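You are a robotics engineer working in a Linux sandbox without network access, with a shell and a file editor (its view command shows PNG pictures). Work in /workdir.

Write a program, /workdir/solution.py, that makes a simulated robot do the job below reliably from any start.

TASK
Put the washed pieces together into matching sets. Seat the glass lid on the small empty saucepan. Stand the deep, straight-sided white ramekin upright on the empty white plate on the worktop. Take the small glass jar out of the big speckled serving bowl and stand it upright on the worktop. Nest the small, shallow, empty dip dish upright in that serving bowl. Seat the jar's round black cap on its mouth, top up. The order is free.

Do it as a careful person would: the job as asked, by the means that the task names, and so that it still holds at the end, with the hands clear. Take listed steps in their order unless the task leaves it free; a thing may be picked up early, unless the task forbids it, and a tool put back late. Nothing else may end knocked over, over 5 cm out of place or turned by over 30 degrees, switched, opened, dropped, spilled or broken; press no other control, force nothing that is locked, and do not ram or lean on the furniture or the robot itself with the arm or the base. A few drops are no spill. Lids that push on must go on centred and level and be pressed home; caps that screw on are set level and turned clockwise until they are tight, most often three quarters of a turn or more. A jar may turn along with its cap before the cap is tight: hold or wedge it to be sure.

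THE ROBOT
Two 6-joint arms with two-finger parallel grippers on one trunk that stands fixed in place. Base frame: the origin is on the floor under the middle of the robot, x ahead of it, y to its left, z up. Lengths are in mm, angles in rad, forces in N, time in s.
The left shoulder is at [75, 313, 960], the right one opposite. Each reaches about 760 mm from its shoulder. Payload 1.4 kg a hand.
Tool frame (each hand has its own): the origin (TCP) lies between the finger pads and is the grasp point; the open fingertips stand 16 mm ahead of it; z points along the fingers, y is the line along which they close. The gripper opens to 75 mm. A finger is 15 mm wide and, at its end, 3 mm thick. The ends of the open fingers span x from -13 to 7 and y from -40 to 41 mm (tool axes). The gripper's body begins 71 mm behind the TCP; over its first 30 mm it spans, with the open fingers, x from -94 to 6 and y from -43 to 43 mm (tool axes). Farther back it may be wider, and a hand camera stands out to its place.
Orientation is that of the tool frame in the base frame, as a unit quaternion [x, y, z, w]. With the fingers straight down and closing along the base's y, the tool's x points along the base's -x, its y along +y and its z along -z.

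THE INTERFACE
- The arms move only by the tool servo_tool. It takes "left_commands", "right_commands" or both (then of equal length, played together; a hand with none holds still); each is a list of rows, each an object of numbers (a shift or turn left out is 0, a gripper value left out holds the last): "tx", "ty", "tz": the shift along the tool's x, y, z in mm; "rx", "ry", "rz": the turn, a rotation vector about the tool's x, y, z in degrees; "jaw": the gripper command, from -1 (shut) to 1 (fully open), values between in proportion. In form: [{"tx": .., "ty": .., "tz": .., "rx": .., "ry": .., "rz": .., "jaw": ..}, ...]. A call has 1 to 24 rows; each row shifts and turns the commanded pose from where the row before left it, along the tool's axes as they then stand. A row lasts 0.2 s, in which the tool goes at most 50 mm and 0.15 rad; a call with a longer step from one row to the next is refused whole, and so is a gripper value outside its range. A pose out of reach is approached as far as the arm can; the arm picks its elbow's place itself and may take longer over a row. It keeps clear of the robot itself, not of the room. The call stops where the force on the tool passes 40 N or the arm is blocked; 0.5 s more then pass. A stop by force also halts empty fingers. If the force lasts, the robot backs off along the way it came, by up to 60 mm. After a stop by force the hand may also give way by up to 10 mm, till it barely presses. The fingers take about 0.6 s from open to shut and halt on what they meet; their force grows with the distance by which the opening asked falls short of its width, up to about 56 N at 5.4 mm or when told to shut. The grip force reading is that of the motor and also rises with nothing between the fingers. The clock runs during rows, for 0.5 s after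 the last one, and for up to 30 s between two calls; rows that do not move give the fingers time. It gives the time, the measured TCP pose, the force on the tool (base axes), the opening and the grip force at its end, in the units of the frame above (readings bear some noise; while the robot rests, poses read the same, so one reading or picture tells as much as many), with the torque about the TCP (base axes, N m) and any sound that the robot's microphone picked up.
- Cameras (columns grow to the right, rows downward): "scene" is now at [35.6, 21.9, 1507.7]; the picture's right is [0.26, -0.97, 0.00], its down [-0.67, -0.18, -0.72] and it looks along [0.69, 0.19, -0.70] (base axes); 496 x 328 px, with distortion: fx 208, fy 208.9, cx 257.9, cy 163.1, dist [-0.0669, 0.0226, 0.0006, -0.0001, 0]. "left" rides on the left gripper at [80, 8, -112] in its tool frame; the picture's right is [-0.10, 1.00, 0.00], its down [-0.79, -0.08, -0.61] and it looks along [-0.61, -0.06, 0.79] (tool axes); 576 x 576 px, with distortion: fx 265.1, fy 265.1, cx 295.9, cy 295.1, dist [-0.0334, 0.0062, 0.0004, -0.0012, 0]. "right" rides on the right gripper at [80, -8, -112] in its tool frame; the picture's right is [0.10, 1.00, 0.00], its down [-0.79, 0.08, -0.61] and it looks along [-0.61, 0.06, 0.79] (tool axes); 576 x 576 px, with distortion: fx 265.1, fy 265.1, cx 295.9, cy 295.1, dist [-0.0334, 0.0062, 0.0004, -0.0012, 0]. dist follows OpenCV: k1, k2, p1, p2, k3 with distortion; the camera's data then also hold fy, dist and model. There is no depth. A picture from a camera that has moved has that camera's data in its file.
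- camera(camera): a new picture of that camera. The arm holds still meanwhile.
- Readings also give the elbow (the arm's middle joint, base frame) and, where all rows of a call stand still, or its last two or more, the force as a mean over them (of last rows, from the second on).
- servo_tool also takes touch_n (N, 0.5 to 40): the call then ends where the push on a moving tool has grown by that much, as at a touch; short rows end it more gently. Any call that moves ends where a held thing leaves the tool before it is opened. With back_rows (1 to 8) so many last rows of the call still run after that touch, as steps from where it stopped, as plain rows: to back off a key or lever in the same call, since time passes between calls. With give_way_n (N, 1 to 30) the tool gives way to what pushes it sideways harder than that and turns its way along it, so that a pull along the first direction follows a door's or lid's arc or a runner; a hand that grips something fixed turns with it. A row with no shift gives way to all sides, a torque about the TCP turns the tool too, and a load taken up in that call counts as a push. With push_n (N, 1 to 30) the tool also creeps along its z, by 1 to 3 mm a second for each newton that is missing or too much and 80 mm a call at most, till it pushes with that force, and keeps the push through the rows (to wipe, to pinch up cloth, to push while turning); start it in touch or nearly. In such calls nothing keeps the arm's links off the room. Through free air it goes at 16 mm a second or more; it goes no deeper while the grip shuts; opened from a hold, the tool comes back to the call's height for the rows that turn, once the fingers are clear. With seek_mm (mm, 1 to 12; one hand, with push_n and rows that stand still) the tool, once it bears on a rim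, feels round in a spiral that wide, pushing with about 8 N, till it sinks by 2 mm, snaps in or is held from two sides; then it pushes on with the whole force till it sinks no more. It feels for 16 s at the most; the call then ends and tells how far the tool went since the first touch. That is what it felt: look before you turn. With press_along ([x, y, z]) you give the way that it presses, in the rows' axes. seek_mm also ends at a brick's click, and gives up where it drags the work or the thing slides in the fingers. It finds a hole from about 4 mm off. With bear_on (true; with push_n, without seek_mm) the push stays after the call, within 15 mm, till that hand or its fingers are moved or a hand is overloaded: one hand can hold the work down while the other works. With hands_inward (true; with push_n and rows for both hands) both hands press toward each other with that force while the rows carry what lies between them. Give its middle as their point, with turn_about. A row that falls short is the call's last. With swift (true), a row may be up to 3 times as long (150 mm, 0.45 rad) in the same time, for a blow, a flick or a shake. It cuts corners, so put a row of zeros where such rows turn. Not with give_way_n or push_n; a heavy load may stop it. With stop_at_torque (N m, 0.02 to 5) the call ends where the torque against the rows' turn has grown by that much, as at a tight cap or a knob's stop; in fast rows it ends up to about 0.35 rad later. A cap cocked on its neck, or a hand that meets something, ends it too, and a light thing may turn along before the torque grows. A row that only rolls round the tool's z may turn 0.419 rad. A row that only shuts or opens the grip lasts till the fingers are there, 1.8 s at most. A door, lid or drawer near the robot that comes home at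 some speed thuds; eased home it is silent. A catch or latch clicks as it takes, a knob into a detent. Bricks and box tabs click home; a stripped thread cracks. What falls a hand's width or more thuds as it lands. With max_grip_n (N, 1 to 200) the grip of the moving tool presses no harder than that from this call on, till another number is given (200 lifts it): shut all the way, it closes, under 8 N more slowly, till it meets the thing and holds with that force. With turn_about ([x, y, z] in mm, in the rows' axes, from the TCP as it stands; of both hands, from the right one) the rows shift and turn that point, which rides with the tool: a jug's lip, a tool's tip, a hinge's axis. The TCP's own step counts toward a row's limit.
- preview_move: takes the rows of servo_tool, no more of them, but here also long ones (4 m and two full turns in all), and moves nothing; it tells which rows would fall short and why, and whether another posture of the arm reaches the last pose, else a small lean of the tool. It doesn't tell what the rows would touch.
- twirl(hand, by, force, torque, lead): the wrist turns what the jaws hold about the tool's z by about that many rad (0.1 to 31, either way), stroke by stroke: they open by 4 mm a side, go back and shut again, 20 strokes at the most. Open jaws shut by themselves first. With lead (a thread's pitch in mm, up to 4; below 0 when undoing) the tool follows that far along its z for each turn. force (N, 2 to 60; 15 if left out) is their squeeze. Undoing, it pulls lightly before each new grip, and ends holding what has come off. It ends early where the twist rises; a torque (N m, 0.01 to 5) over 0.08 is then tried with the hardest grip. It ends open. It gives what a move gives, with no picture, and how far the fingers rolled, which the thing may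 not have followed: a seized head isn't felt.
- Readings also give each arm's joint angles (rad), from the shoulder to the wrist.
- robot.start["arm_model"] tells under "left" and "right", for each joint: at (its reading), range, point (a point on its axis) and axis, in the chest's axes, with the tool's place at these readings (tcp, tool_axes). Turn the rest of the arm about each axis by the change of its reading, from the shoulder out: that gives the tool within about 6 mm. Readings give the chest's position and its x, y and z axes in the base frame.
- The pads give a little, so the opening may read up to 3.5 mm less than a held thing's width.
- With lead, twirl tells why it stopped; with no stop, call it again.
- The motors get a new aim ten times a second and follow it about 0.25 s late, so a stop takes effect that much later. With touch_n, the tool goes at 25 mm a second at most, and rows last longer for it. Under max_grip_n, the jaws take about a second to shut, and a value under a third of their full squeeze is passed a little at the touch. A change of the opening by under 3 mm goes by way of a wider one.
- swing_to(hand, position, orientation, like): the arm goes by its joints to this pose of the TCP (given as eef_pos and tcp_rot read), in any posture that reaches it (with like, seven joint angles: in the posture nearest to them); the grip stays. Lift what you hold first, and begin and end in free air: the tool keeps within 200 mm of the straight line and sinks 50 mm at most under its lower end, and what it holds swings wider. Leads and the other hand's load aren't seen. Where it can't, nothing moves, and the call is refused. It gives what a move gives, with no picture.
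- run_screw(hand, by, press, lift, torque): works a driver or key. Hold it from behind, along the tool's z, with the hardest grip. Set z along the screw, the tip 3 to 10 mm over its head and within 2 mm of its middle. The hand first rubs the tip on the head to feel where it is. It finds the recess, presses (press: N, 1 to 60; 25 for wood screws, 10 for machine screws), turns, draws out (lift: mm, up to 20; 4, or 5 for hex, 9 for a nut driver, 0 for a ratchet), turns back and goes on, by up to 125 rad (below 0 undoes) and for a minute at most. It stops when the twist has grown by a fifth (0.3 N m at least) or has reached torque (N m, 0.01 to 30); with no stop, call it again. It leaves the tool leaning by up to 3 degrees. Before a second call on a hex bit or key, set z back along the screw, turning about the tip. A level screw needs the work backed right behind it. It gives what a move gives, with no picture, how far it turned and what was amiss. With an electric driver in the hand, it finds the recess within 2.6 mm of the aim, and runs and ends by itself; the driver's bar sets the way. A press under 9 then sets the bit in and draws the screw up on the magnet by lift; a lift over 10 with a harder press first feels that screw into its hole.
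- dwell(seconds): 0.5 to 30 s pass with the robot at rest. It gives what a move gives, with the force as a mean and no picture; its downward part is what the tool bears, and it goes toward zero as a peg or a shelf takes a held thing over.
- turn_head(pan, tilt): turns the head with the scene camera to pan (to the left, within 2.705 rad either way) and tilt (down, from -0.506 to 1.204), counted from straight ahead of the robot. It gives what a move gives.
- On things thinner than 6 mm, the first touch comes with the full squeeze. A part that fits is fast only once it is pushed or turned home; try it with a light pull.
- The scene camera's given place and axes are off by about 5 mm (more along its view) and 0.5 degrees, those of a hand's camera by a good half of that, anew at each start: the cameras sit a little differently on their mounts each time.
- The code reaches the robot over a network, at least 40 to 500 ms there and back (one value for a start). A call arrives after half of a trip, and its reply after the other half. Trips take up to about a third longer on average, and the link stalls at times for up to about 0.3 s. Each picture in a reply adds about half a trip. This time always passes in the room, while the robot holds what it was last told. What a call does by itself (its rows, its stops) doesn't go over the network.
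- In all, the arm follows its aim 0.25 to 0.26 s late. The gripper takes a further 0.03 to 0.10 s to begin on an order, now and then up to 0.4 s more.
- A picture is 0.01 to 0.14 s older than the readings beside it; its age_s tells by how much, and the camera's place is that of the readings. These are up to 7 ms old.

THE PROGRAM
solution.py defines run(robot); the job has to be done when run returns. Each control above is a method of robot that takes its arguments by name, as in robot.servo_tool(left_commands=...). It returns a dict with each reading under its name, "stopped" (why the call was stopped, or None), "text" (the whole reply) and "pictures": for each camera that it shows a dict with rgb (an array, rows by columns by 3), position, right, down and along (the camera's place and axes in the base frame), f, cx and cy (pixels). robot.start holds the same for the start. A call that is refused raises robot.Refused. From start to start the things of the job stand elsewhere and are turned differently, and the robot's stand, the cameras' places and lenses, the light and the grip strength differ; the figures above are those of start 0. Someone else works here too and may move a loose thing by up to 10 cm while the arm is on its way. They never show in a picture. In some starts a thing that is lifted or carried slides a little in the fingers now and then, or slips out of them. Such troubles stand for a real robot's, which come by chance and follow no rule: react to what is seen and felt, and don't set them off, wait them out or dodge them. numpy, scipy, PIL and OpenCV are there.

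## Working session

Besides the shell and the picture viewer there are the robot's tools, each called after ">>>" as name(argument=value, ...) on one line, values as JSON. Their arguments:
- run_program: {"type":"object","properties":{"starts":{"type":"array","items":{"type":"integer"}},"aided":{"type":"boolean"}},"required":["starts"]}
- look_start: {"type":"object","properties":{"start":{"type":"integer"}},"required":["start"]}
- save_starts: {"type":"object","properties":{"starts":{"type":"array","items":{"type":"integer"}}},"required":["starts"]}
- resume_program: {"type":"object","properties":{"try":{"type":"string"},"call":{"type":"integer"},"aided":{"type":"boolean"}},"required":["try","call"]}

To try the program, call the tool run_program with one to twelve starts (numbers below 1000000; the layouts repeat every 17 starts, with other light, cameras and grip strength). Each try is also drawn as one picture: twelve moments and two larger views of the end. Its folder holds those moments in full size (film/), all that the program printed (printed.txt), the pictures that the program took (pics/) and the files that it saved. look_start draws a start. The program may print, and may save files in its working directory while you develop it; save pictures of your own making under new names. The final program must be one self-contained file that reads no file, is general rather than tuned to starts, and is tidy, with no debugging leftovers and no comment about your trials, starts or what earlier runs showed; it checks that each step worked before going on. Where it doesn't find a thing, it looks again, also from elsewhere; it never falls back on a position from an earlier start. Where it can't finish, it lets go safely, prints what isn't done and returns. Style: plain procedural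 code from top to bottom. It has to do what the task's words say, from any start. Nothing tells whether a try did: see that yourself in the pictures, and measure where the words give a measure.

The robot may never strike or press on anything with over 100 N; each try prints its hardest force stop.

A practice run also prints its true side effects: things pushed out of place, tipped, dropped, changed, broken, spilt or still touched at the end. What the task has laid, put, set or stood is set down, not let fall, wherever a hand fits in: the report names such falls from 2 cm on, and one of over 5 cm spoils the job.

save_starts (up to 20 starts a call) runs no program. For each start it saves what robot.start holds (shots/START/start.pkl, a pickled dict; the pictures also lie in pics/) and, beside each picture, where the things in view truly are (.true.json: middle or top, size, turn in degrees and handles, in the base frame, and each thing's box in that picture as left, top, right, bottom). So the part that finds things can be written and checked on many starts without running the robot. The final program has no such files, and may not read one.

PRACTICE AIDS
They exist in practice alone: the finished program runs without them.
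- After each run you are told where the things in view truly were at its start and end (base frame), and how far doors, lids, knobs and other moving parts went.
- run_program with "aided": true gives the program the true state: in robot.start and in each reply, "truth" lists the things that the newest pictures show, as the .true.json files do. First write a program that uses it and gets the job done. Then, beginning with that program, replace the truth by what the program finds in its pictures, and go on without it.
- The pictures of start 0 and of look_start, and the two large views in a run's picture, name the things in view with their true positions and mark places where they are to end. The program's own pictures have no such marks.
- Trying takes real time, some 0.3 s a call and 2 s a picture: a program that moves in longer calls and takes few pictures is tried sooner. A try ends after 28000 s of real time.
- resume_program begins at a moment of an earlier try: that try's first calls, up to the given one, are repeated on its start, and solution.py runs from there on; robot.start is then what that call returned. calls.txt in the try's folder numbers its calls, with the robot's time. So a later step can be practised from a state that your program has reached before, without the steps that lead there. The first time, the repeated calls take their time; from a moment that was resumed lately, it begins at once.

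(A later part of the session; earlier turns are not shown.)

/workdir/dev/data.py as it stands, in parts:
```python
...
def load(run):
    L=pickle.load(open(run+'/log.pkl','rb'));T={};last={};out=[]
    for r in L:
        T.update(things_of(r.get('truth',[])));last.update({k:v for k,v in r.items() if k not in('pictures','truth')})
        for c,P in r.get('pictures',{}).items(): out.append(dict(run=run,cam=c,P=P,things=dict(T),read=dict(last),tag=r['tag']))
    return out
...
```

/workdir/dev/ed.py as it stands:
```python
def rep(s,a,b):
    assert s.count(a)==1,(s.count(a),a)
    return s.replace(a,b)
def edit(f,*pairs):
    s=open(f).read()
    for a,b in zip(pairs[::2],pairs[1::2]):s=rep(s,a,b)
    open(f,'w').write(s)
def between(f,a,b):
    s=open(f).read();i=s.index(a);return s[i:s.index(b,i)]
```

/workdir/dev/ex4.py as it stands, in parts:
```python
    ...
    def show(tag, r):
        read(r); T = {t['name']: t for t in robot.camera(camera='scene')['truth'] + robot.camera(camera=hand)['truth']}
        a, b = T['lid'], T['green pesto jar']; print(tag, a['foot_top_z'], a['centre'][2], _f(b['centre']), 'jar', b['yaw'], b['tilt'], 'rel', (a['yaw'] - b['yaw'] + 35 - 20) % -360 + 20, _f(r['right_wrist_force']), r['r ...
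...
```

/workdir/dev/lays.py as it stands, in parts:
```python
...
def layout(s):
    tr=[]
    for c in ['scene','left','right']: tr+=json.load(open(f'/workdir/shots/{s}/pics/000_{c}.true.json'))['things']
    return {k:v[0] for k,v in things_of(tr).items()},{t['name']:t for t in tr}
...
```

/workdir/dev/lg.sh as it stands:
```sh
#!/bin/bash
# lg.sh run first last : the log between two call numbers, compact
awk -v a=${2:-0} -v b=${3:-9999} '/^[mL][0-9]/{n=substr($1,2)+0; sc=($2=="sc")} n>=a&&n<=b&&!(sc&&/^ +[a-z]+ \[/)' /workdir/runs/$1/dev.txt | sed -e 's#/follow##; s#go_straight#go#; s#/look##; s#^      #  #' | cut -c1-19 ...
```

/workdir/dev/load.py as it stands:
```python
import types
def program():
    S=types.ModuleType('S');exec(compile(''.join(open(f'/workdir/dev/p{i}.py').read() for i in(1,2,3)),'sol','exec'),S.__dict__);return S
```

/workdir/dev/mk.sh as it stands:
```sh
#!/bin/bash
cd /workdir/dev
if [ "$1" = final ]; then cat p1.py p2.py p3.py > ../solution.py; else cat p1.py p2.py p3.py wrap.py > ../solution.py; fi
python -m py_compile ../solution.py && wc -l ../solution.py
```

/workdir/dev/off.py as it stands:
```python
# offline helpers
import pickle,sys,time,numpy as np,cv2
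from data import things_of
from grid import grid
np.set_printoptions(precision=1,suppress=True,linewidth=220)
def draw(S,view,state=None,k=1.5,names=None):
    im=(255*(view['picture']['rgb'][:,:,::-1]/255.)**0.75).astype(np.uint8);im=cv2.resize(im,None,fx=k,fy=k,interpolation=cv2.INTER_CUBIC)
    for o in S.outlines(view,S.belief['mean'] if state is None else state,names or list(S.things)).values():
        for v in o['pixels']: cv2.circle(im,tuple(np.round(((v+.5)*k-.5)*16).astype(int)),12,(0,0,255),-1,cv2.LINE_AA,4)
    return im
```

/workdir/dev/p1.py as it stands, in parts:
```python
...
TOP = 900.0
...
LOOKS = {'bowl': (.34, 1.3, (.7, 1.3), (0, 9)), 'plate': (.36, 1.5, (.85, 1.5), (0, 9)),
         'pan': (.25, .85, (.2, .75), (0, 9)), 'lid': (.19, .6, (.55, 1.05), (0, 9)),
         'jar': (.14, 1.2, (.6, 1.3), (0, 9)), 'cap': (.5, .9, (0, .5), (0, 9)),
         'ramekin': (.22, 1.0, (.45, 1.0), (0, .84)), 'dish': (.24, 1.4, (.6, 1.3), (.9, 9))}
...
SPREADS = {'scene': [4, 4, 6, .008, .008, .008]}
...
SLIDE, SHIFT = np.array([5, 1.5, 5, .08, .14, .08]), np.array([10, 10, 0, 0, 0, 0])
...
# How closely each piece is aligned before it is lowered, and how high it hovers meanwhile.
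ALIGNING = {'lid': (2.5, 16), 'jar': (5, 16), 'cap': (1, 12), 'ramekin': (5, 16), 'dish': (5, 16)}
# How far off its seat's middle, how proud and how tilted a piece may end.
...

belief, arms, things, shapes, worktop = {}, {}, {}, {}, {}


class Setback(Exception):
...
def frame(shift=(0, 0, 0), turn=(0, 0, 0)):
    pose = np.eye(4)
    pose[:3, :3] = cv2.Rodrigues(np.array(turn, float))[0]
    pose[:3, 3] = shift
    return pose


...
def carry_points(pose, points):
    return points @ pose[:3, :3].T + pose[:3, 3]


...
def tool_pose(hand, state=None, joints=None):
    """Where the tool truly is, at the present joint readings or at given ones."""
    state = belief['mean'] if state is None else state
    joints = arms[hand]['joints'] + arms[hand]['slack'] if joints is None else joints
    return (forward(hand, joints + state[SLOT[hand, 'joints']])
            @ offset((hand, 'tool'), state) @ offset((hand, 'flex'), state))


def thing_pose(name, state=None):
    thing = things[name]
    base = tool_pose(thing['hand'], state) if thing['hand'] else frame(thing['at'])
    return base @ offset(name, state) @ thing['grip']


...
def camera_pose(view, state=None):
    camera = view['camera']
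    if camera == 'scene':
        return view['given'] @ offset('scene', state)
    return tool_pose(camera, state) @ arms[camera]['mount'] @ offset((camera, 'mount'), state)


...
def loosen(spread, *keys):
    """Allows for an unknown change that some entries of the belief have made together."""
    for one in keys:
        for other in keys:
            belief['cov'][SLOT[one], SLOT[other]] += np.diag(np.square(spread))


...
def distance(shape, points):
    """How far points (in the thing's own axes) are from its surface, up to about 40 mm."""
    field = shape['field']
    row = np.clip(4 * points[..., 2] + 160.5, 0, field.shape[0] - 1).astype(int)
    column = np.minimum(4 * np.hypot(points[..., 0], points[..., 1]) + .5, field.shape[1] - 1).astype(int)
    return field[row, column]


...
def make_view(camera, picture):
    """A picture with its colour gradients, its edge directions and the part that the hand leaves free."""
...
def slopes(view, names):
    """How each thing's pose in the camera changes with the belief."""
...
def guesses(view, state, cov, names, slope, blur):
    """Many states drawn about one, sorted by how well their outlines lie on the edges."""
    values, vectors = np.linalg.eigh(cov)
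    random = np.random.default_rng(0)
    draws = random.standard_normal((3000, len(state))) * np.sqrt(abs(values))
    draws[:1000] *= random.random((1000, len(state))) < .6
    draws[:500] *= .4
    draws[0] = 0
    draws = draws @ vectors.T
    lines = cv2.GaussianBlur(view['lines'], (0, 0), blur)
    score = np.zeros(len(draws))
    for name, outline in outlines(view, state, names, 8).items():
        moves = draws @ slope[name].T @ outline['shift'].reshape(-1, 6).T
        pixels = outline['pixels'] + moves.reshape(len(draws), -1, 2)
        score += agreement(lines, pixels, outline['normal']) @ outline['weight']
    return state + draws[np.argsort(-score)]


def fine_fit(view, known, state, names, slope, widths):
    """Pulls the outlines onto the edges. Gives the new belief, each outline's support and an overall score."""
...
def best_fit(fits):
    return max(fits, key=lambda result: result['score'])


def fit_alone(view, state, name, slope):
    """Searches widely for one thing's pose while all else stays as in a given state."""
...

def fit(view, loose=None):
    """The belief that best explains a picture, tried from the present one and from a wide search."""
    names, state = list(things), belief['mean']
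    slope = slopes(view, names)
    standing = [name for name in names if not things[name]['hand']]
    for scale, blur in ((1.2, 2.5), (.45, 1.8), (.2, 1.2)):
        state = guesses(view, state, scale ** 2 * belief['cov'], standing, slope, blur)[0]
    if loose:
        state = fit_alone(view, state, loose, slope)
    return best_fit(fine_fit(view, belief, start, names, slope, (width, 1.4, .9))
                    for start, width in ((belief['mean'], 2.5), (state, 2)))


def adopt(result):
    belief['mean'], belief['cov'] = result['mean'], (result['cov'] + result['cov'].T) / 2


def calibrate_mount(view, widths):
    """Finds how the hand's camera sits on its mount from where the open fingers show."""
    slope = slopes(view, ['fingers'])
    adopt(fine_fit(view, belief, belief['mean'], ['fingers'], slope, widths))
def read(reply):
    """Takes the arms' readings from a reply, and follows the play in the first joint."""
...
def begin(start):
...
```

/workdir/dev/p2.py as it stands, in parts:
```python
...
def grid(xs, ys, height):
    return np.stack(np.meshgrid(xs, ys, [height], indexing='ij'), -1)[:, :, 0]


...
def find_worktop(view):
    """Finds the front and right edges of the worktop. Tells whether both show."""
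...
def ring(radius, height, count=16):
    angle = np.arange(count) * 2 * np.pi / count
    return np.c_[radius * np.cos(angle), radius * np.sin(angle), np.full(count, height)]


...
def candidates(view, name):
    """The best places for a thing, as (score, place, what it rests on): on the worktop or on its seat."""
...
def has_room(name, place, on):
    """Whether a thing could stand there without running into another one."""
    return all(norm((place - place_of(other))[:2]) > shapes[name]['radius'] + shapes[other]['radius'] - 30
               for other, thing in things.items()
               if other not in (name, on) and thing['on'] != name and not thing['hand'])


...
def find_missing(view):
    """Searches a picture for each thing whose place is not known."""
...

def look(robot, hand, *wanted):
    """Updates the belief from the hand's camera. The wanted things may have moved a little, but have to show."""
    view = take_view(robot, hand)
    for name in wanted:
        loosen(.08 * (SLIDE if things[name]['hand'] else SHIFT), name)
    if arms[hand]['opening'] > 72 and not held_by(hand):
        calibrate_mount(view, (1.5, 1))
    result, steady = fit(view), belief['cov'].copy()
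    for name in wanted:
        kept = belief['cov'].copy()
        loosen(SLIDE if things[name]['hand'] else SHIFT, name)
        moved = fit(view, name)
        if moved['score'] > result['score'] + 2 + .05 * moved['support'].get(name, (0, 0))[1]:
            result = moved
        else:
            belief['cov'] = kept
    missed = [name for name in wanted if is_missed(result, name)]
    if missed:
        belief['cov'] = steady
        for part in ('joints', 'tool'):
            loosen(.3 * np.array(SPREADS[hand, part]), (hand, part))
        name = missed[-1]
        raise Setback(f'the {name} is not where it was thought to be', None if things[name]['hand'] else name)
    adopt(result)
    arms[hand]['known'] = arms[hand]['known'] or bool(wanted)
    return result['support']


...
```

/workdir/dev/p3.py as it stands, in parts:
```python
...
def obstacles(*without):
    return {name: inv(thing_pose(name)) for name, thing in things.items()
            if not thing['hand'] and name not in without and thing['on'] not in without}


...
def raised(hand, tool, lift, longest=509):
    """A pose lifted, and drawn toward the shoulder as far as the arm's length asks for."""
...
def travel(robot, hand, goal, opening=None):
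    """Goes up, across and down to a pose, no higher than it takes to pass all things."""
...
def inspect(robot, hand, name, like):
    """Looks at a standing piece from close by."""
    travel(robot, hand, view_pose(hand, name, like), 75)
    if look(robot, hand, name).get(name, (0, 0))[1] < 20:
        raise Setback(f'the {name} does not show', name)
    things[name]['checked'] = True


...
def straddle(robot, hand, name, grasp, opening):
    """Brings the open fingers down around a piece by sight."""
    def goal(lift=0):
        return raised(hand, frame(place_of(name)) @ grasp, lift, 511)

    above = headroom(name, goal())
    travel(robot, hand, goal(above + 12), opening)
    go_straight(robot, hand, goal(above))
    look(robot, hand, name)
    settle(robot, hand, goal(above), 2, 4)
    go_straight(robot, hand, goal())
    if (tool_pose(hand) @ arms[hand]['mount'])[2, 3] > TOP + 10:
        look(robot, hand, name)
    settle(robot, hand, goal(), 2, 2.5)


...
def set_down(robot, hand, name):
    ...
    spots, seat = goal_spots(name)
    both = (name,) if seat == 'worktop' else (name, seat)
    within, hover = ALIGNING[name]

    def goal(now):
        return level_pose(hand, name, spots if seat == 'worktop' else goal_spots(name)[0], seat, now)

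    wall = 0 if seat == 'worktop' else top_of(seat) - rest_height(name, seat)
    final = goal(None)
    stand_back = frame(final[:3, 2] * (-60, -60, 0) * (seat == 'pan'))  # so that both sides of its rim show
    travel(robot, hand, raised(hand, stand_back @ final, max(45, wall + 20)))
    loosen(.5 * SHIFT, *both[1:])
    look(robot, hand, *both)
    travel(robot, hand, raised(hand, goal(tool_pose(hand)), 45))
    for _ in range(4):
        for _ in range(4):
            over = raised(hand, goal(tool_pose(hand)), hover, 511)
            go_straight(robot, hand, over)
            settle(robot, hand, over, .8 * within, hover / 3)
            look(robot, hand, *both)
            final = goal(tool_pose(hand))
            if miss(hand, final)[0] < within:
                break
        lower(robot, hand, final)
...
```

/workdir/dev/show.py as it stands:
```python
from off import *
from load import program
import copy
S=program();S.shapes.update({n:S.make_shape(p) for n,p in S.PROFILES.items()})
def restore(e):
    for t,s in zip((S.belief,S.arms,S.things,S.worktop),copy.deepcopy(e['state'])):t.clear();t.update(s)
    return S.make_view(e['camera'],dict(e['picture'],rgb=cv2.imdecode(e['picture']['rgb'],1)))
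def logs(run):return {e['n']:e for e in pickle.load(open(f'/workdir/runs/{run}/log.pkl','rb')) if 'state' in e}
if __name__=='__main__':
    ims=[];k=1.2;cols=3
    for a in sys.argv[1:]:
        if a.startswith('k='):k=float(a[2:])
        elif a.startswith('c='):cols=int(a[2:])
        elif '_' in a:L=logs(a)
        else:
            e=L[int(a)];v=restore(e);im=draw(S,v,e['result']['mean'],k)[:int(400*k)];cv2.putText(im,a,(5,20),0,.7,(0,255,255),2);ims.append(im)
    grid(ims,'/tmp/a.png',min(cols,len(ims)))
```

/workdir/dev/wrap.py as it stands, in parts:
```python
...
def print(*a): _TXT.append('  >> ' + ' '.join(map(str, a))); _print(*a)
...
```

```bash
cd /workdir/dev; export OMP_NUM_THREADS=1; kill -- -$(cat /tmp/bash_jobs.1000/a812c01b87b4/pid); python - <<'E'
from ed import *
edit('p1.py', "    random = np.random.default_rng(0)\n", "",
"belief, arms, things, shapes, worktop = {}, {}, {}, {}, {}\n", "belief, arms, things, shapes, worktop = {}, {}, {}, {}, {}\nrandom = np.random.default_rng(0)\n")
s=open('p1.py').read();a=s.index('def fit(view, loose=None)');b=s.index('def adopt')
s=s[:a]+'''def fit(view, loose=None):
    """The belief that best explains a picture. The search is wider while the camera's arm is not known yet."""
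    names = list(things)
    slope = slopes(view, names)
    standing = [name for name in names if not things[name]['hand']]
    best = fine_fit(view, belief, belief['mean'], names, slope, (2.5, 1.4, .9))
    known = view['camera'] == 'scene' or arms[view['camera']]['known']
    for wide in (1.2,) if known else (1.2, 1.2, .7, .7):
        centre = belief['mean'] if wide > 1 else best['mean']
        for state in guesses(view, centre, wide ** 2 * belief['cov'], standing, slope, 2.5)[:2 if known else 6]:
            for scale, blur in ((.45, 1.8), (.2, 1.2)):
                state = guesses(view, state, scale ** 2 * belief['cov'], standing, slope, blur)[0]
            best = best_fit([best, fine_fit(view, belief, state, names, slope, (2, 1.4, .9))])
    if loose:
        state = fit_alone(view, best['mean'], loose, slope)
        best = best_fit([best, fine_fit(view, belief, state, names, slope, (2, 1.4, .9))])
    return best


'''+s[b:];open('p1.py','w').write(s)
edit('p2.py', """            loosen(.3 * np.array(SPREADS[hand, part]), (hand, part))
""", """            loosen(.3 * np.array(SPREADS[hand, part]), (hand, part))
        arms[hand]['known'] = False
""")
E
python - <<'E'
from show import *
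L=logs('017_start10')
for n in (54,58,88,94,98):
    e=L[n];v=restore(e);c=S.camera_pose(v);t=e['true'];l=S.thing_pose('lid');off=t['lid'][0]-S.carry_points(l,np.array([0,0,29.]));c[:3,3]+=off
    pan=np.r_[t['pan'][0][:2],900];pts=np.vstack([S.ring(r,z,360) for r,z in((84,40),(84,50),(84,60),(84,70),(84,80),(87.5,92))])+pan;q=S.carry_points(np.linalg.inv(c),pts);ok=(abs(q[:,0])<1.1*q[:,2])&(abs(q[:,1])<1.1*q[:,2])
    print(n,'cam',c[:3,3],'gap to wall',np.linalg.norm((c[:3,3]-pan)[:2])-84,'min depth',q[ok,2].min(), 'tilt',np.degrees(np.arccos(-S.tool_pose('left')[2,2])))
E
(python t12.py held 0 > /tmp/o0; python t12.py stand 0 >> /tmp/o0) & (python t12.py held 1 > /tmp/o1; python t12.py stand 1 >> /tmp/o1); wait; cat /tmp/o0 /tmp/o1
```

```text
54 cam [ 588.1   98.1 1026.4] gap to wall 74.28006879580462 min depth 97.20417535043055 tilt 90.10461994798104
58 cam [638.6  69.5 986.7] gap to wall 16.36743382376217 min depth 13.585873116299126 tilt 85.09964235674018
88 cam [ 582.8  100.3 1025.7] gap to wall 80.00287947272739 min depth 73.64354876710615 tilt 86.36712226036573
94 cam [634.4  74.5 983.8] gap to wall 22.27485641285007 min depth 16.528290792064013 tilt 85.795375432613
98 cam [638.5  75.5 972.7] gap to wall 19.110465772414514 min depth 14.245577232953565 tilt 86.893234296817
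held 0 lid 12ok 2we | ramekin 17ok 1sc 4se | jar 16ok 2se | dish 15ok 1we | cap 11ok 2se 1we 0.9s
stand 0 lid 8ok | pan 4ok 2sc | ramekin 8ok | plate 6ok 2sc | jar 19ok 1sc | dish 8ok | bowl 5ok 1se | cap 30ok 1.0s
held 1 lid 10ok | ramekin 14ok 2se 2we | jar 10ok 5sc 1we | dish 12ok | cap 11ok 1se 2we 0.9s
stand 1 lid 4ok | ramekin 6ok | plate 10ok | jar 16ok | dish 6ok | bowl 6ok | cap 26ok 1sc 1se | pan 2sc 0.9s
```

```bash
cd /workdir/dev; export OMP_NUM_THREADS=1; python - <<'E'
from ed import *
edit('p2.py', '''def look(robot, hand, *wanted):
    """Updates the belief from the hand's camera. The wanted things may have moved a little, but have to show."""
''', '''def has_view(hand):
    """Whether the hand's camera is above the worktop and has nothing right before its lens."""
    camera = camera_pose({'camera': hand})
    ahead = carry_points(camera, np.array([0, 0, 15]))
    return camera[2, 3] > TOP + 10 and all(distance(shapes[name], carry_points(back, ahead)) > 20
                                           for name, back in obstacles().items())


def look(robot, hand, *wanted):
    """Updates the belief from the hand's camera. The wanted things may have moved a little, but have to show."""
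    if not has_view(hand):
        return {}
''')
edit('p3.py', '''    if (tool_pose(hand) @ arms[hand]['mount'])[2, 3] > TOP + 10:
        look(robot, hand, name)
''', '''    look(robot, hand, name)
''',
'''    final = goal(None)
    stand_back = frame(final[:3, 2] * (-60, -60, 0) * (seat == 'pan'))  # so that both sides of its rim show
    travel(robot, hand, raised(hand, stand_back @ final, max(45, wall + 20)))
    loosen(.5 * SHIFT, *both[1:])
    look(robot, hand, *both)
    travel(robot, hand, raised(hand, goal(tool_pose(hand)), 45))
''', '''    final = goal(None)
    loosen(.5 * SHIFT, *both[1:])
    for back in (60, 0) if seat == 'pan' else (0,):  # the whole of the pan's rim shows only from farther back
        travel(robot, hand, raised(hand, frame(final[:3, 2] * (-back, -back, 0)) @ final, max(45, wall + 20)))
        look(robot, hand, *both)
        final = goal(tool_pose(hand))
    travel(robot, hand, raised(hand, final, 45))
''')
edit('p1.py', "ALIGNING = {'lid': (2.5, 16)", "ALIGNING = {'lid': (2.5, 20)")
E
./mk.sh; ./lg.sh 017_start0 255 310 | cut -c1-200 | grep -v "^m.*\(park\|release\)" ; grep -n "Setback" ../runs/017_start0/dev.txt | cut -c1-120; grep -A9 "^L280 " ../runs/017_start0/dev.txt | cut -c1-150
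```

```text
1492 ../solution.py
L255 sc search/search_scene/search_scene d0/0.0 bow 0.77/86 pla 0.75/35 cap 0.83/13 ram 0.63/40 dis 0.75/25 lid 0.62/107 jar 0.42/40
L257 sc search/search_scene/search_scene d0/0.0 bow 0.77/92 pla 0.74/35 cap 0.83/12 ram 0.63/41 dis 0.77/26 lid 0.63/103 jar 0.44/40
L259 sc search/search_scene/search_scene d0/0.0 bow 0.77/87 pla 0.74/32 cap 0.83/12 ram 0.70/41 dis 0.75/26 lid 0.63/102 jar 0.42/40
m260 t568 r search/travel [422 -98 1065] short[2.1 1.6 0.2] F[-7 -4 -6] o74.8/0
L262 ri search/look d1/0.3 bow 0.68/209 pla 0.71/44 cap 0.82/26 ram 0.69/73 dis 0.78/69 lid 0.64/168 jar 0.10/66
  bowl [634.6 -125.8 900.4] t0.0 err[4.6 -0.8 0.9] tt0
  plate [635.9 96.4 899.9] t0.1 err[5.9 1.4 -0.1] tt0
  cap [454.4 141.9 899.8] t0.0 err[4.4 1.9 0.0] tt0
  ramekin [637.7 94.2 905.1] t2.1 err[5.5 1.0 -0.9] tt0
  dish [413.2 -133.8 900.0] t0.1 err[3.2 0.2 -0.0] tt0
  lid [481.0 328.1 900.0] t0.2 err[4.0 3.0 -0.0] tt0
  jar [369.3 -120.9 900.0] t0.0 err[-261.7 -1.9 -7.0] tt0
m266 t581 l search/travel [421 100 1064] short[0.8 -0.4 -1.4] F[-8 5 -6] o74.4/0
L268 le search/look d3/0.1 bow 0.71/101 pla 0.78/76 cap 0.78/44 ram 0.62/80 dis 0.73/60 lid 0.76/56 jar 0.10/99
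  bowl [634.7 -125.8 900.4] t0.1 err[4.6 -0.8 0.9] tt0
  plate [635.9 96.3 899.9] t0.1 err[5.9 1.3 -0.1] tt0
  cap [454.5 141.8 899.8] t0.0 err[4.5 1.8 0.0] tt0
  ramekin [637.7 94.2 905.1] t2.1 err[5.6 1.0 -0.9] tt0
  dish [413.3 -133.8 900.0] t0.1 err[3.3 0.2 -0.0] tt0
  lid [481.2 328.1 900.0] t0.2 err[4.1 3.0 0.0] tt0
  jar [369.2 -121.0 900.0] t0.0 err[-261.8 -2.0 -7.0] tt0
m272 t594 l search/travel [419 298 1065] short[-1.1 -2.1 -0.3] F[-3 1 -2] o74.4/0
L274 le search/look d4/0.3 bow 0.66/99 pla 0.80/48 cap 0.78/36 ram 0.63/74 lid 0.69/326
  bowl [634.8 -126.0 900.4] t0.1 err[4.8 -1.0 0.9] tt0
  plate [636.1 96.1 899.9] t0.1 err[6.1 1.1 -0.1] tt0
  cap [454.7 141.7 899.8] t0.0 err[4.7 1.7 0.0] tt0
  ramekin [637.9 94.0 905.1] t2.1 err[5.7 0.8 -0.9] tt0
  dish [413.4 -133.9 900.0] t0.1 err[3.4 0.1 -0.0] tt0
  lid [481.4 327.9 900.0] t0.2 err[4.3 2.8 0.0] tt0
  jar [369.4 -121.1 900.0] t0.0 err[-261.6 -2.1 -7.0] tt0
m278 t606 r search/travel [521 -156 1066] short[0.6 3.1 0.2] F[2 -1 2] o74.8/0
L280 ri search/look d1/0.2 bow 0.68/242 pla 0.78/49 ram 0.67/90 dis 0.63/25
  bowl [634.8 -126.0 900.4] t0.1 err[4.7 -1.0 0.9] tt0
  plate [636.1 96.1 899.9] t0.1 err[6.1 1.1 -0.1] tt0
  cap [454.7 141.7 899.8] t0.0 err[4.7 1.7 0.0] tt0
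  ramekin [637.8 94.0 905.2] t2.1 err[5.6 0.9 -0.8] tt0
  dish [413.5 -133.9 900.0] t0.1 err[3.5 0.1 -0.0] tt0
  lid [481.4 327.9 900.1] t0.2 err[4.3 2.8 0.1] tt0
  jar [369.4 -121.1 900.0] t0.0 err[-261.6 -2.1 -7.0] tt0
m284 t619 l search/travel [511 143 1067] short[2.4 -0.3 1.9] F[2 -1 2] o74.4/0
L286 le search/look d3/0.2 bow 0.67/134 pla 0.72/97 cap 0.78/25 ram 0.58/123 dis 0.76/10 lid 0.74/58
  bowl [634.8 -126.0 900.4] t0.1 err[4.7 -1.0 0.9] tt0
  plate [636.1 96.0 899.9] t0.1 err[6.1 1.0 -0.1] tt0
  cap [454.7 141.6 899.8] t0.0 err[4.7 1.6 0.0] tt0
  ramekin [637.8 93.9 905.2] t2.0 err[5.6 0.8 -0.9] tt0
  dish [413.5 -134.0 900.0] t0.1 err[3.5 0.0 -0.0] tt0
  lid [481.5 327.9 900.1] t0.2 err[4.4 2.8 0.1] tt0
  jar [369.4 -121.1 900.0] t0.0 err[-261.6 -2.1 -7.0] tt0
m290 t633 r move/find_grasp/inspect/travel [354 -137 1070] short[0.5 -0.1 -0.4] F[0 -1 0] o74.8/0
L292 ri move/find_grasp/inspect/look d4/0.6 jar* 0.36/140 gain [22] MOVED | jar [367.3 -164.7 899.9] t0.0 err[-263.7 -45.7 -7.1] tt0
  >> Setback: the jar is not where it was thought to be.
m296 t641 r recover/free_hand/rise [354 -137 1077] short[0.4 0.6 -2.8] F[-3 -2 -4] o74.8/0
L298 sc search/search_scene/search_scene d0/0.0 bow 0.77/87 pla 0.74/32 ram 0.69/41 dis 0.76/42 lid 0.63/102 jar 0.43/39
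L300 sc search/search_scene/search_scene d0/0.0 bow 0.77/86 pla 0.71/35 cap 0.83/13 ram 0.66/40 dis 0.76/40 lid 0.60/107 jar 0.60/30
L302 sc search/search_scene/search_scene d0/0.0 bow 0.77/92 pla 0.71/35 cap 0.83/12 ram 0.60/41 dis 0.76/42 lid 0.65/103 jar 0.58/34
L304 sc search/search_scene/search_scene d0/0.0 bow 0.78/87 pla 0.74/32 cap 0.83/12 ram 0.67/41 dis 0.76/42 lid 0.63/102 jar 0.59/33
m305 t658 r search/travel [423 -103 1065] short[3.4 -3.2 -0.0] F[-2 -1 -0] o74.8/0
L307 ri search/look d1/0.3 bow 0.68/209 pla 0.72/45 cap 0.81/26 ram 0.71/69 dis 0.78/106 lid 0.64/170 jar 0.65/36
  bowl [634.3 -126.1 900.4] t0.0 err[4.3 -1.1 0.9] tt0
  plate [635.7 96.0 899.9] t0.1 err[5.7 1.0 -0.1] tt0
  cap [454.3 141.5 899.7] t0.0 err[4.3 1.5 -0.0] tt0
  ramekin [637.4 93.9 905.2] t2.0 err[5.2 0.8 -0.8] tt0
  dish [413.1 -134.0 900.0] t0.1 err[3.1 -0.0 -0.0] tt0
  lid [481.1 327.8 900.1] t0.3 err[4.1 2.7 0.1] tt0
  jar [636.4 -118.9 907.4] t0.0 err[5.4 0.1 0.4] tt0
29:  >> Setback: the left arm stopped: stopped in row 8 (left hand): the held thing left the tool; the commanded pose is
60:  >> Setback: the pan is not where it was thought to be.
101:  >> Setback: the pan is not where it was thought to be.
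336:  >> Setback: the right arm stopped: stopped in row 10 (right hand): the held thing left the tool; the commanded pos
425:  >> Setback: the jar is not where it was thought to be.
890:  >> Setback: the left arm stopped: stopped in row 18 (left hand): the held thing left the tool; the commanded pose 
999:  >> Setback: the pan is not where it was thought to be.
1287:  >> Setback: the left arm stopped: stopped in row 18 (left hand): the held thing left the tool; the commanded pose
L280 ri search/look/look d1/0.2 bow 0.68/242 pla 0.78/49 ram 0.67/90 dis 0.63/25
      bowl [634.8 -126.0 900.4] t0.1 err[4.7 -1.0 0.9] tt0
      plate [636.1 96.1 899.9] t0.1 err[6.1 1.1 -0.1] tt0
      cap [454.7 141.7 899.8] t0.0 err[4.7 1.7 0.0] tt0
      ramekin [637.8 94.0 905.2] t2.1 err[5.6 0.9 -0.8] tt0
      dish [413.5 -133.9 900.0] t0.1 err[3.5 0.1 -0.0] tt0
      lid [481.4 327.9 900.1] t0.2 err[4.3 2.8 0.1] tt0
      jar [369.4 -121.1 900.0] t0.0 err[-261.6 -2.1 -7.0] tt0
m283 t614 r search/park/travel/follow [228 -559 1076] short[-1.5 0.6 -3.5] F[2 -2 3] o74.8/0
m284 t619 l search/travel/follow [511 143 1067] short[2.4 -0.3 1.9] F[2 -1 2] o74.4/0
```

```bash
cd /workdir/dev; export OMP_NUM_THREADS=1; sed -n 330,342p ../runs/017_start0/dev.txt | cut -c1-170; python - <<'E'
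from show import *
L=logs('017_start0');ims=[]
for n in (3,253,255,257,259,298,300):
    if n not in L: continue
    e=L[n];v=restore(e);t=dict(S.things);S.things.pop('jar',None);S.things.pop('pan',None)
    print(n,'jar',[(round(float(s),2),p.round().tolist(),on) for s,p,on in S.candidates(v,'jar')[:3]],'pan',[(round(float(s),2),p.round().tolist()) for s,p,on in S.candidates(v,'pan')[:2]],len(S.worktop['doubted']))
    S.things.update(t)
    if n in(253,298):ims.append(draw(S,v,e['result']['mean'],2.6,['jar'])[150:600,300:1200])
grid(ims,'/tmp/a.png',1)
E
```

```text
m242 t535 r move/pick_up/straddle/settle/go_straight/follow [635 -127 955] short[0.2 -1.2 -0.4] F[5 1 1] o75.0/0
m243 t537 r move/pick_up/pinch/set_fingers [635 -127 956] short[0.3 -1.5 0.8] F[8 2 1] o57.6/56
m244 t539 r move/pick_up/go_straight/follow [632 -127 990] short[-3.1 0.3 -1.4] F[-8 -3 -5] o57.6/55
L246 ri move/pick_up/look/look d1/0.1 jar* 0.72/149 gain [-3] | jar [633.8 -124.8 940.7] t0.3 err[6.7 -1.0 -0.3] tt1
  !! call 247 stopped in row 10 (right hand): the held thing left the tool; the commanded pose is now the measured one ['stopped in row 10 (right hand): the held thing le
m247 t544 r move/set_down/travel/follow [617 -129 1051] short[8.0 3.5 2.8] F[-2 -0 -2] o0.0/43
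  >> Setback: the right arm stopped: stopped in row 10 (right hand): the held thing left the tool; the commanded pose is now the measured one.
m249 t547 r recover/free_hand/release [617 -129 1051] short[8.0 3.5 2.8] F[-3 0 -0] o0.0/43
m250 t549 r recover/free_hand/release/set_fingers [617 -129 1053] short[8.1 3.5 4.4] F[2 0 1] o74.8/0
m251 t551 r recover/free_hand/rise/follow [612 -131 1051] short[0.9 -0.9 -11.5] F[2 1 -1] o74.8/0
m252 t556 r recover/park/travel/follow [231 -559 1088] short[0.9 1.0 8.2] F[2 -2 1] o74.8/0
L253 sc search/search_scene/search_scene d0/0.0 bow 0.78/87 pla 0.75/32 cap 0.83/12 ram 0.67/41 dis 0.74/27 lid 0.64/102 jar 0.45/40
      bowl [635.3 -125.6 900.4] t0.1 err[5.2 -0.6 0.9] tt0
3 jar [(0.29, [640.0, -118.0, 907.0], 'bowl'), (0.28, [406.0, 131.0, 900.0], None), (0.27, [370.0, -118.0, 900.0], None)] pan [(0.4, [689.0, 338.0, 900.0]), (0.35, [412.0, 285.0, 900.0])] 0
253 jar [(0.28, [370.0, -121.0, 900.0], None), (0.25, [608.0, 103.0, 900.0], None), (0.24, [640.0, -119.0, 907.0], 'bowl')] pan [(0.35, [416.0, 282.0, 900.0]), (0.33, [560.0, 86.0, 900.0])] 2
255 jar [(0.3, [406.0, 124.0, 900.0], None), (0.3, [636.0, -121.0, 907.0], 'bowl'), (0.29, [644.0, -121.0, 900.0], None)] pan [(0.37, [560.0, 82.0, 900.0]), (0.34, [412.0, 274.0, 900.0])] 2
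257 jar [(0.32, [402.0, 131.0, 900.0], None), (0.26, [638.0, -117.0, 907.0], 'bowl'), (0.24, [647.0, -118.0, 900.0], None)] pan [(0.38, [556.0, 89.0, 900.0]), (0.32, [409.0, 282.0, 900.0])] 2
259 jar [(0.28, [638.0, -117.0, 907.0], 'bowl'), (0.27, [370.0, -121.0, 900.0], None), (0.26, [406.0, 128.0, 900.0], None)] pan [(0.35, [416.0, 282.0, 900.0]), (0.33, [560.0, 86.0, 900.0])] 2
298 jar [(0.27, [406.0, 128.0, 900.0], None), (0.27, [638.0, -117.0, 907.0], 'bowl'), (0.24, [647.0, -121.0, 900.0], None)] pan [(0.34, [416.0, 282.0, 900.0]), (0.33, [560.0, 86.0, 900.0])] 3
300 jar [(0.3, [638.0, -119.0, 907.0], 'bowl'), (0.28, [647.0, -121.0, 900.0], None), (0.23, [605.0, 100.0, 900.0], None)] pan [(0.36, [560.0, 82.0, 900.0]), (0.34, [412.0, 274.0, 900.0])] 3
```

View /tmp/a.png

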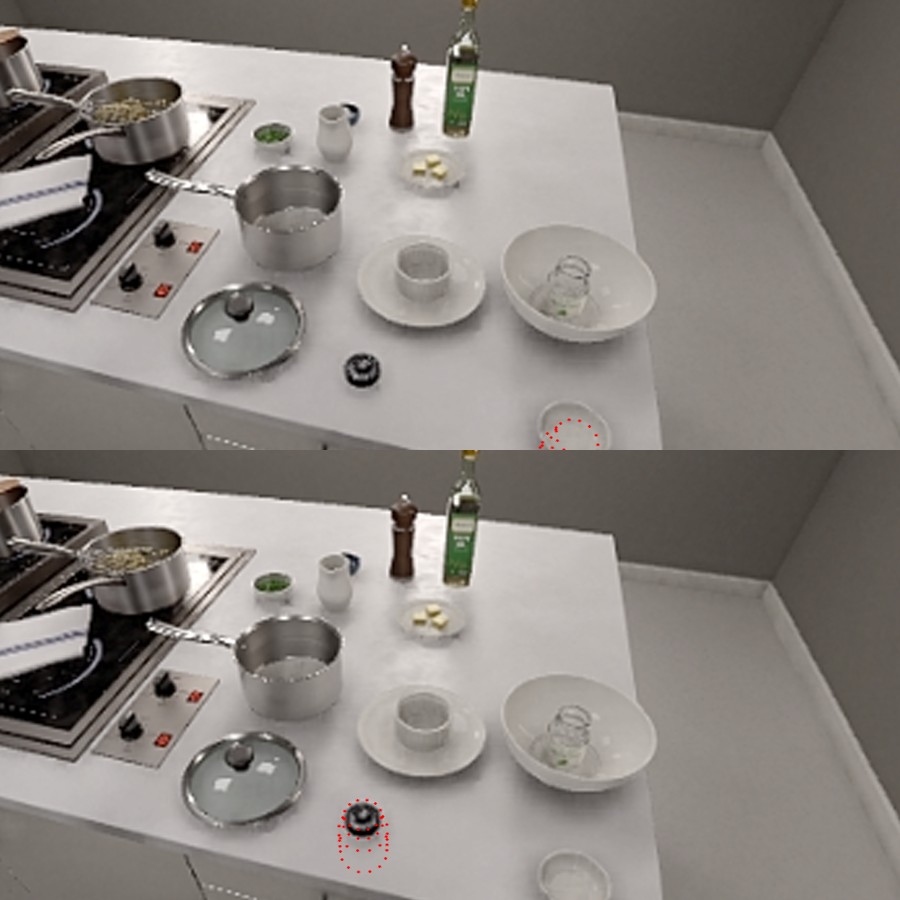

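```bash
cd /workdir/dev; export OMP_NUM_THREADS=1; ls ../shots | sort -n | tr '\n' ' '; cat lays.py; cat > t14.py <<'E'
# finder benchmark: python t14.py start|later part [patches]; prints each thing's worst margins and the errors
from show import *
from lays import layout
import glob,os,collections
mode,part=sys.argv[1],int(sys.argv[2])
for a in sys.argv[3:]:exec(open(a).read(),S.__dict__)
M=collections.defaultdict(list);cand=S.candidates;T={};tag=''
def candidates(view,name):
    c=cand(view,name);ok=[(s,p,on) for s,p,on in c if S.has_room(name,p,on)]
    good=[s for s,p,on in ok if np.linalg.norm((p-T[name])[:2])<22 and abs(p[2]-T[name][2])<5];bad=[(s,p) for s,p,on in ok if np.linalg.norm((p-T[name])[:2])>=22]
    g=good[0] if good else -1;b=bad[0] if bad else (0,np.zeros(3));M[name].append((g,b[0],tag,b[1]));return c
S.candidates=candidates;t0=time.time()
if mode=='start':
    for s in sorted(map(int,os.listdir('../shots')))[part::2]:
        d=pickle.load(open(f'../shots/{s}/start.pkl','rb'));S.begin(d);T=layout(s%17)[0];tag=str(s)
        v=S.make_view('scene',d['pictures']['scene'])
        if not S.find_worktop(v):print(s,'no worktop');continue
        S.find_missing(v)
else:
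    for run in ['015_start8','016_start0','016_start6','017_start0','017_start10','017_start20','017_start31','016_start10'][part::2]:
        last=None
        for n,e in logs(run).items():
            if e['camera']!='scene':continue
            T={k:c[0]-(0,0,S.shapes[k]['height']/2+2*(k=='pan')) for k,c in e['true'].items()};key=np.array([T[k] for k in sorted(T)])
            if last is not None and abs(key-last).max()<15 or max(c[1] or 0 for c in e['true'].values())>20:continue
            last=key;v=restore(e);S.worktop['doubted']=[];tag=f'{run[2:3]}_{run[9:]}:{n}';full=copy.deepcopy(dict(S.things));S.belief['mean']=e['result']['mean'].copy()
            for name in ('lid','jar','cap','ramekin','dish'):
                S.things.clear();S.things.update({k:t for k,t in copy.deepcopy(full).items() if k!=name and t['on']!=name and np.linalg.norm(S.frame(t['at'])[:2,3]-T[k][:2])<40})
                m=S.belief['mean'].copy();S.find_missing(v);S.belief['mean']=m
for k,v in M.items():
    v.sort(key=lambda x:x[0]-x[1]);g=np.array([x[0] for x in v]);b=np.array([x[1] for x in v])
    print(f"{k:8} n{len(v)} thr{S.LOOKS[k][0]} true {np.percentile(g,[0,10,50]).round(2).tolist()} false {np.percentile(b,[50,90,100]).round(2).tolist()} wrong {(g<=b).sum()} |",' '.join(f'{t} {x:.2f}/{y:.2f}@{p[0]:.0f},{p[1]:.0f}' for x,y,t,p in v[:3]))
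print(f'{time.time()-t0:.0f}s')
E
(python t14.py start 0 > /tmp/o0; python t14.py later 0 >> /tmp/o0) & (python t14.py start 1 > /tmp/o1; python t14.py later 1 >> /tmp/o1); wait; cat /tmp/o0 /tmp/o1
```

```text
0 1 2 3 4 5 6 7 8 9 10 11 12 13 14 15 16 import json,pickle,numpy as np
from data import things_of
def layout(s):
    tr=[]
    for c in ['scene','left','right']: tr+=json.load(open(f'/workdir/shots/{s}/pics/000_{c}.true.json'))['things']
    return {k:v[0] for k,v in things_of(tr).items()},{t['name']:t for t in tr}
if __name__=='__main__':
  for s in range(17):
    T,A=layout(s);w=A.get('right worktop',{}).get('centre')
    print(s,' '.join(f"{k}({T[k][0]:.0f},{T[k][1]:.0f})" for k in ['lid','pan','ramekin','plate','cap','dish','bowl'] if k in T),'top',w and w[:2],'hy',A['small saucepan']['yaw'], 'rpan',round(min(np.hypot(T['pan'][0]-60,T['pan'][1]-y) for y in(300,-300))))
bowl     n9 thr0.34 true [0.41, 0.44, 0.51] false [0.28, 0.32, 0.32] wrong 0 | 10 0.41/0.28@626,-184 6 0.44/0.29@592,53 16 0.48/0.26@580,35
plate    n9 thr0.36 true [0.45, 0.49, 0.55] false [0.3, 0.36, 0.38] wrong 0 | 14 0.45/0.30@588,-58 4 0.55/0.36@598,-14 8 0.50/0.31@638,-48
pan      n9 thr0.25 true [0.35, 0.36, 0.4] false [0.23, 0.27, 0.34] wrong 0 | 0 0.40/0.34@412,285 6 0.35/0.23@602,235 10 0.36/0.23@626,12
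lid      n9 thr0.19 true [0.3, 0.3, 0.33] false [0.26, 0.3, 0.3] wrong 0 | 4 0.30/0.30@688,198 8 0.32/0.30@689,182 16 0.30/0.24@675,245
jar      n9 thr0.14 true [0.17, 0.22, 0.26] false [0.22, 0.25, 0.27] wrong 2 | 10 0.17/0.22@695,-447 2 0.26/0.27@402,-100 4 0.27/0.24@388,-98
cap      n9 thr0.5 true [0.76, 0.76, 0.77] false [0.37, 0.48, 0.48] wrong 0 | 0 0.76/0.48@636,554 2 0.78/0.48@644,551 6 0.78/0.45@655,494
ramekin  n9 thr0.22 true [0.31, 0.34, 0.36] false [0.08, 0.19, 0.19] wrong 0 | 10 0.36/0.19@413,-688 0 0.37/0.19@402,47 6 0.34/0.17@406,-252
dish     n9 thr0.24 true [-1.0, -1.0, 0.37] false [0.27, 0.29, 0.33] wrong 3 | 2 -1.00/0.27@381,404 10 -1.00/0.26@542,-688 14 0.29/0.33@371,411
23s
bowl     n8 thr0.34 true [0.46, 0.47, 0.52] false [0.29, 0.3, 0.32] wrong 0 | 5 0.46/0.27@534,-18 13 0.50/0.32@582,-18 7 0.48/0.28@581,-10
plate    n8 thr0.36 true [0.54, 0.55, 0.59] false [0.3, 0.34, 0.36] wrong 0 | 1 0.56/0.33@602,-14 15 0.61/0.36@608,36 11 0.57/0.30@598,-54
pan      n8 thr0.25 true [0.27, 0.34, 0.4] false [0.19, 0.25, 0.25] wrong 0 | 5 0.27/0.24@526,167 9 0.40/0.25@361,174 3 0.37/0.20@580,36
lid      n8 thr0.19 true [-1.0, -0.14, 0.31] false [0.26, 0.29, 0.31] wrong 2 | 5 -1.00/0.25@624,187 15 0.23/0.31@676,240 7 0.28/0.25@681,198
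jar      n8 thr0.14 true [0.23, 0.25, 0.29] false [0.23, 0.25, 0.26] wrong 0 | 9 0.29/0.26@382,-54 13 0.29/0.24@411,-66 3 0.23/0.17@366,-224
cap      n8 thr0.5 true [0.75, 0.76, 0.77] false [0.35, 0.39, 0.39] wrong 0 | 3 0.77/0.39@780,-6 15 0.76/0.38@646,502 9 0.80/0.39@476,450
ramekin  n8 thr0.22 true [0.36, 0.36, 0.4] false [0.04, 0.22, 0.24] wrong 0 | 5 0.36/0.24@492,-600 15 0.44/0.21@562,176 13 0.39/0.13@593,438
dish     n8 thr0.24 true [-1.0, -1.0, -0.31] false [0.29, 0.32, 0.32] wrong 4 | 1 -1.00/0.32@382,428 13 -1.00/0.31@691,430 3 -1.00/0.28@688,291
21s
lid      n47 thr0.19 true [-1.0, -1.0, -1.0] false [0.28, 0.28, 0.29] wrong 32 | 6_10:416 -1.00/0.29@722,19 6_10:300 -1.00/0.29@723,19 6_10:461 -1.00/0.29@721,20
jar      n31 thr0.14 true [0.18, 0.23, 0.36] false [0.17, 0.27, 0.3] wrong 3 | 6_10:3 0.18/0.24@692,-444 6_0:49 0.28/0.29@406,131 7_0:3 0.29/0.30@406,131
cap      n39 thr0.5 true [0.76, 0.77, 0.79] false [0.46, 0.66, 0.69] wrong 0 | 7_0:3 0.78/0.47@636,554 6_0:3 0.78/0.47@636,554 7_0:183 0.76/0.45@644,551
ramekin  n35 thr0.22 true [-1.0, -1.0, 0.4] false [0.2, 0.29, 0.36] wrong 5 | 6_10:113 -1.00/0.36@438,-480 6_10:113 -1.00/-0.11@728,142 6_10:113 -1.00/-0.11@728,142
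dish     n31 thr0.24 true [-1.0, 0.3, 0.49] false [0.32, 0.34, 0.34] wrong 5 | 6_10:113 -1.00/0.34@665,202 6_10:416 0.30/0.34@662,198 6_10:300 0.30/0.33@665,198
pan      n50 thr0.25 true [0.36, 0.36, 0.38] false [0.24, 0.27, 0.35] wrong 0 | 7_0:183 0.38/0.35@416,282 7_0:445 0.38/0.34@416,282 7_0:515 0.38/0.34@416,282
73sTraceback (most recent call last):
  File "/workdir/dev/t14.py", line 29, in <module>
    m=S.belief['mean'].copy();S.find_missing(v);S.belief['mean']=m
                              ~~~~~~~~~~~~~~^^^
  File "sol", line 657, in find_missing
  File "/workdir/dev/t14.py", line 9, in candidates
    c=cand(view,name);ok=[(s,p,on) for s,p,on in c if S.has_room(name,p,on)]
  File "sol", line 635, in candidates
  File "sol", line 607, in tone_misfit
KeyError: 'capped'
```

```bash
cd /workdir/dev; export OMP_NUM_THREADS=1; for r in $(ls ../runs | cut -d_ -f1 | sort -u); do echo -n "$r: "; for d in ../runs/${r}_*; do echo -n "$(basename $d | sed 's/.*start//')($(ls $d/pics 2>/dev/null | grep -c 'scene.png')) "; done; echo; done; ls; python - <<'E'
from show import *
e=logs('016_start10')[416];v=restore(e);print({k:(t['at'].round(),t['on']) for k,t in S.things.items()},{k:(c[0],c[1]) for k,c in e['true'].items()})
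S.things.pop('lid',None);print([(round(float(s),2),p.round().tolist(),on,S.has_room('lid',p,on)) for s,p,on in S.candidates(v,'lid')[:5]])
E
```

```text
002: 11(1) 
003: 0(2) 
004: 0(2) 
005: 15(3) 3(3) 8(3) 
006: 14(2) 6(2) 
007: 1(2) 15(2) 
008: 15(0) 
009: 1(5) 15(9) 3(5) 
010: 15(0) 
011: 0(8) 3(7) 5(7) 8(7) 
012: 3(9) 
013: 3(13) 
014: 3(23) 
015: 8(7) 
016: 0(21) 10(22) 6(12) 
017: 0(52) 10(21) 20(8) 31(17) 
an6.py
an6b.py
an6c.py
base0.py
cal1.py
cal2.py
cal3.py
data.py
det1.py
ed.py
ex1.py
ex2.py
ex3.py
ex4.py
f1.py
f2.py
fr.py
fr2.py
g1.py
grid.py
kin.py
lays.py
lg.sh
load.py
mk.sh
off.py
ov.py
p1.bak
p1.py
p2.bak
p2.py
p3.bak
p3.py
prof.py
rel.py
replay.py
ringmap.py
show.py
t1.py
t10.py
t11.py
t12.py
t13.py
t14.py
t2.py
t3.py
t4.py
t5.py
t6.py
t7.py
t8.py
t9.py
v1.py
vis0.py
wrap.py
zoom.py
{'bowl': (array([ 686., -446.,  900.]), None), 'dish': (array([ 675., -435.,  907.]), 'bowl'), 'pan': (array([738.,  20., 900.]), None), 'lid': (array([567., 132., 900.]), None), 'plate': (array([ 682., -214.,  900.]), None), 'ramekin': (array([ 681., -218.,  907.]), 'plate'), 'jar': (array([438., -82., 900.]), None), 'cap': (array([432., -80., 980.]), 'jar')} {'lid': (array([558., 140., 940.]), 8), 'pan': (array([730.,  28., 949.]), 0), 'ramekin': (array([ 683., -207.,  929.]), 0), 'plate': (array([ 680., -205.,  910.]), 0), 'jar': (array([438., -74., 943.]), 0), 'dish': (array([ 681., -425.,  922.]), 0), 'bowl': (array([ 680., -425.,  942.]), 0), 'cap': (array([438., -74., 983.]), 0)}
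[(0.35, [567.0, 132.0, 900.0], None, True), (0.29, [722.0, 19.0, 986.0], 'pan', True), (0.2, [542.0, 125.0, 900.0], None, True), (0.16, [665.0, -232.0, 900.0], None, False), (0.15, [676.0, -197.0, 900.0], None, False)]
```

>>> save_starts(starts=[1000,1001,1002,1003,1004,1005,1006,1007,1008,1009,1010,1011,1012,1013,1014,1015,1016,1017,1018,1019])

```text
shots/1000: start.pkl, pics/000_scene.true.json, pics/000_right.true.json, pics/000_left.true.json
shots/1001: start.pkl, pics/000_scene.true.json, pics/000_right.true.json, pics/000_left.true.json
shots/1002: start.pkl, pics/000_scene.true.json, pics/000_right.true.json, pics/000_left.true.json
shots/1003: start.pkl, pics/000_scene.true.json, pics/000_right.true.json, pics/000_left.true.json
shots/1004: start.pkl, pics/000_scene.true.json, pics/000_right.true.json, pics/000_left.true.json
shots/1005: start.pkl, pics/000_scene.true.json, pics/000_right.true.json, pics/000_left.true.json
shots/1006: start.pkl, pics/000_scene.true.json, pics/000_right.true.json, pics/000_left.true.json
shots/1007: start.pkl, pics/000_scene.true.json, pics/000_right.true.json, pics/000_left.true.json
shots/1008: start.pkl, pics/000_scene.true.json, pics/000_right.true.json, pics/000_left.true.json
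shots/1009: start.pkl, pics/000_scene.true.json, pics/000_right.true.json, pics/000_left.true.json
shots/1010: start.pkl, pics/000_scene.true.json, pics/000_right.true.json, pics/000_left.true.json
shots/1011: start.pkl, pics/000_scene.true.json, pics/000_right.true.json, pics/000_left.true.json
shots/1012: start.pkl, pics/000_scene.true.json, pics/000_right.true.json, pics/000_left.true.json
shots/1013: start.pkl, pics/000_scene.true.json, pics/000_right.true.json, pics/000_left.true.json
shots/1014: start.pkl, pics/000_scene.true.json, pics/000_right.true.json, pics/000_left.true.json
shots/1015: start.pkl, pics/000_scene.true.json, pics/000_right.true.json, pics/000_left.true.json
shots/1016: start.pkl, pics/000_scene.true.json, pics/000_right.true.json, pics/000_left.true.json
shots/1017: start.pkl, pics/000_scene.true.json, pics/000_right.true.json, pics/000_left.true.json
shots/1018: start.pkl, pics/000_scene.true.json, pics/000_right.true.json, pics/000_left.true.json
shots/1019: start.pkl, pics/000_scene.true.json, pics/000_right.true.json, pics/000_left.true.json
```

>>> save_starts(starts=[1020,1021,1022,1023,1024,1025,1026,1027,1028,1029,1030,1031,1032,1033])

```text
shots/1020: start.pkl, pics/000_scene.true.json, pics/000_right.true.json, pics/000_left.true.json
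shots/1021: start.pkl, pics/000_scene.true.json, pics/000_right.true.json, pics/000_left.true.json
shots/1022: start.pkl, pics/000_scene.true.json, pics/000_right.true.json, pics/000_left.true.json
shots/1023: start.pkl, pics/000_scene.true.json, pics/000_right.true.json, pics/000_left.true.json
shots/1024: start.pkl, pics/000_scene.true.json, pics/000_right.true.json, pics/000_left.true.json
shots/1025: start.pkl, pics/000_scene.true.json, pics/000_right.true.json, pics/000_left.true.json
shots/1026: start.pkl, pics/000_scene.true.json, pics/000_right.true.json, pics/000_left.true.json
shots/1027: start.pkl, pics/000_scene.true.json, pics/000_right.true.json, pics/000_left.true.json
shots/1028: start.pkl, pics/000_scene.true.json, pics/000_right.true.json, pics/000_left.true.json
shots/1029: start.pkl, pics/000_scene.true.json, pics/000_right.true.json, pics/000_left.true.json
shots/1030: start.pkl, pics/000_scene.true.json, pics/000_right.true.json, pics/000_left.true.json
shots/1031: start.pkl, pics/000_scene.true.json, pics/000_right.true.json, pics/000_left.true.json
shots/1032: start.pkl, pics/000_scene.true.json, pics/000_right.true.json, pics/000_left.true.json
shots/1033: start.pkl, pics/000_scene.true.json, pics/000_right.true.json, pics/000_left.true.json
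```

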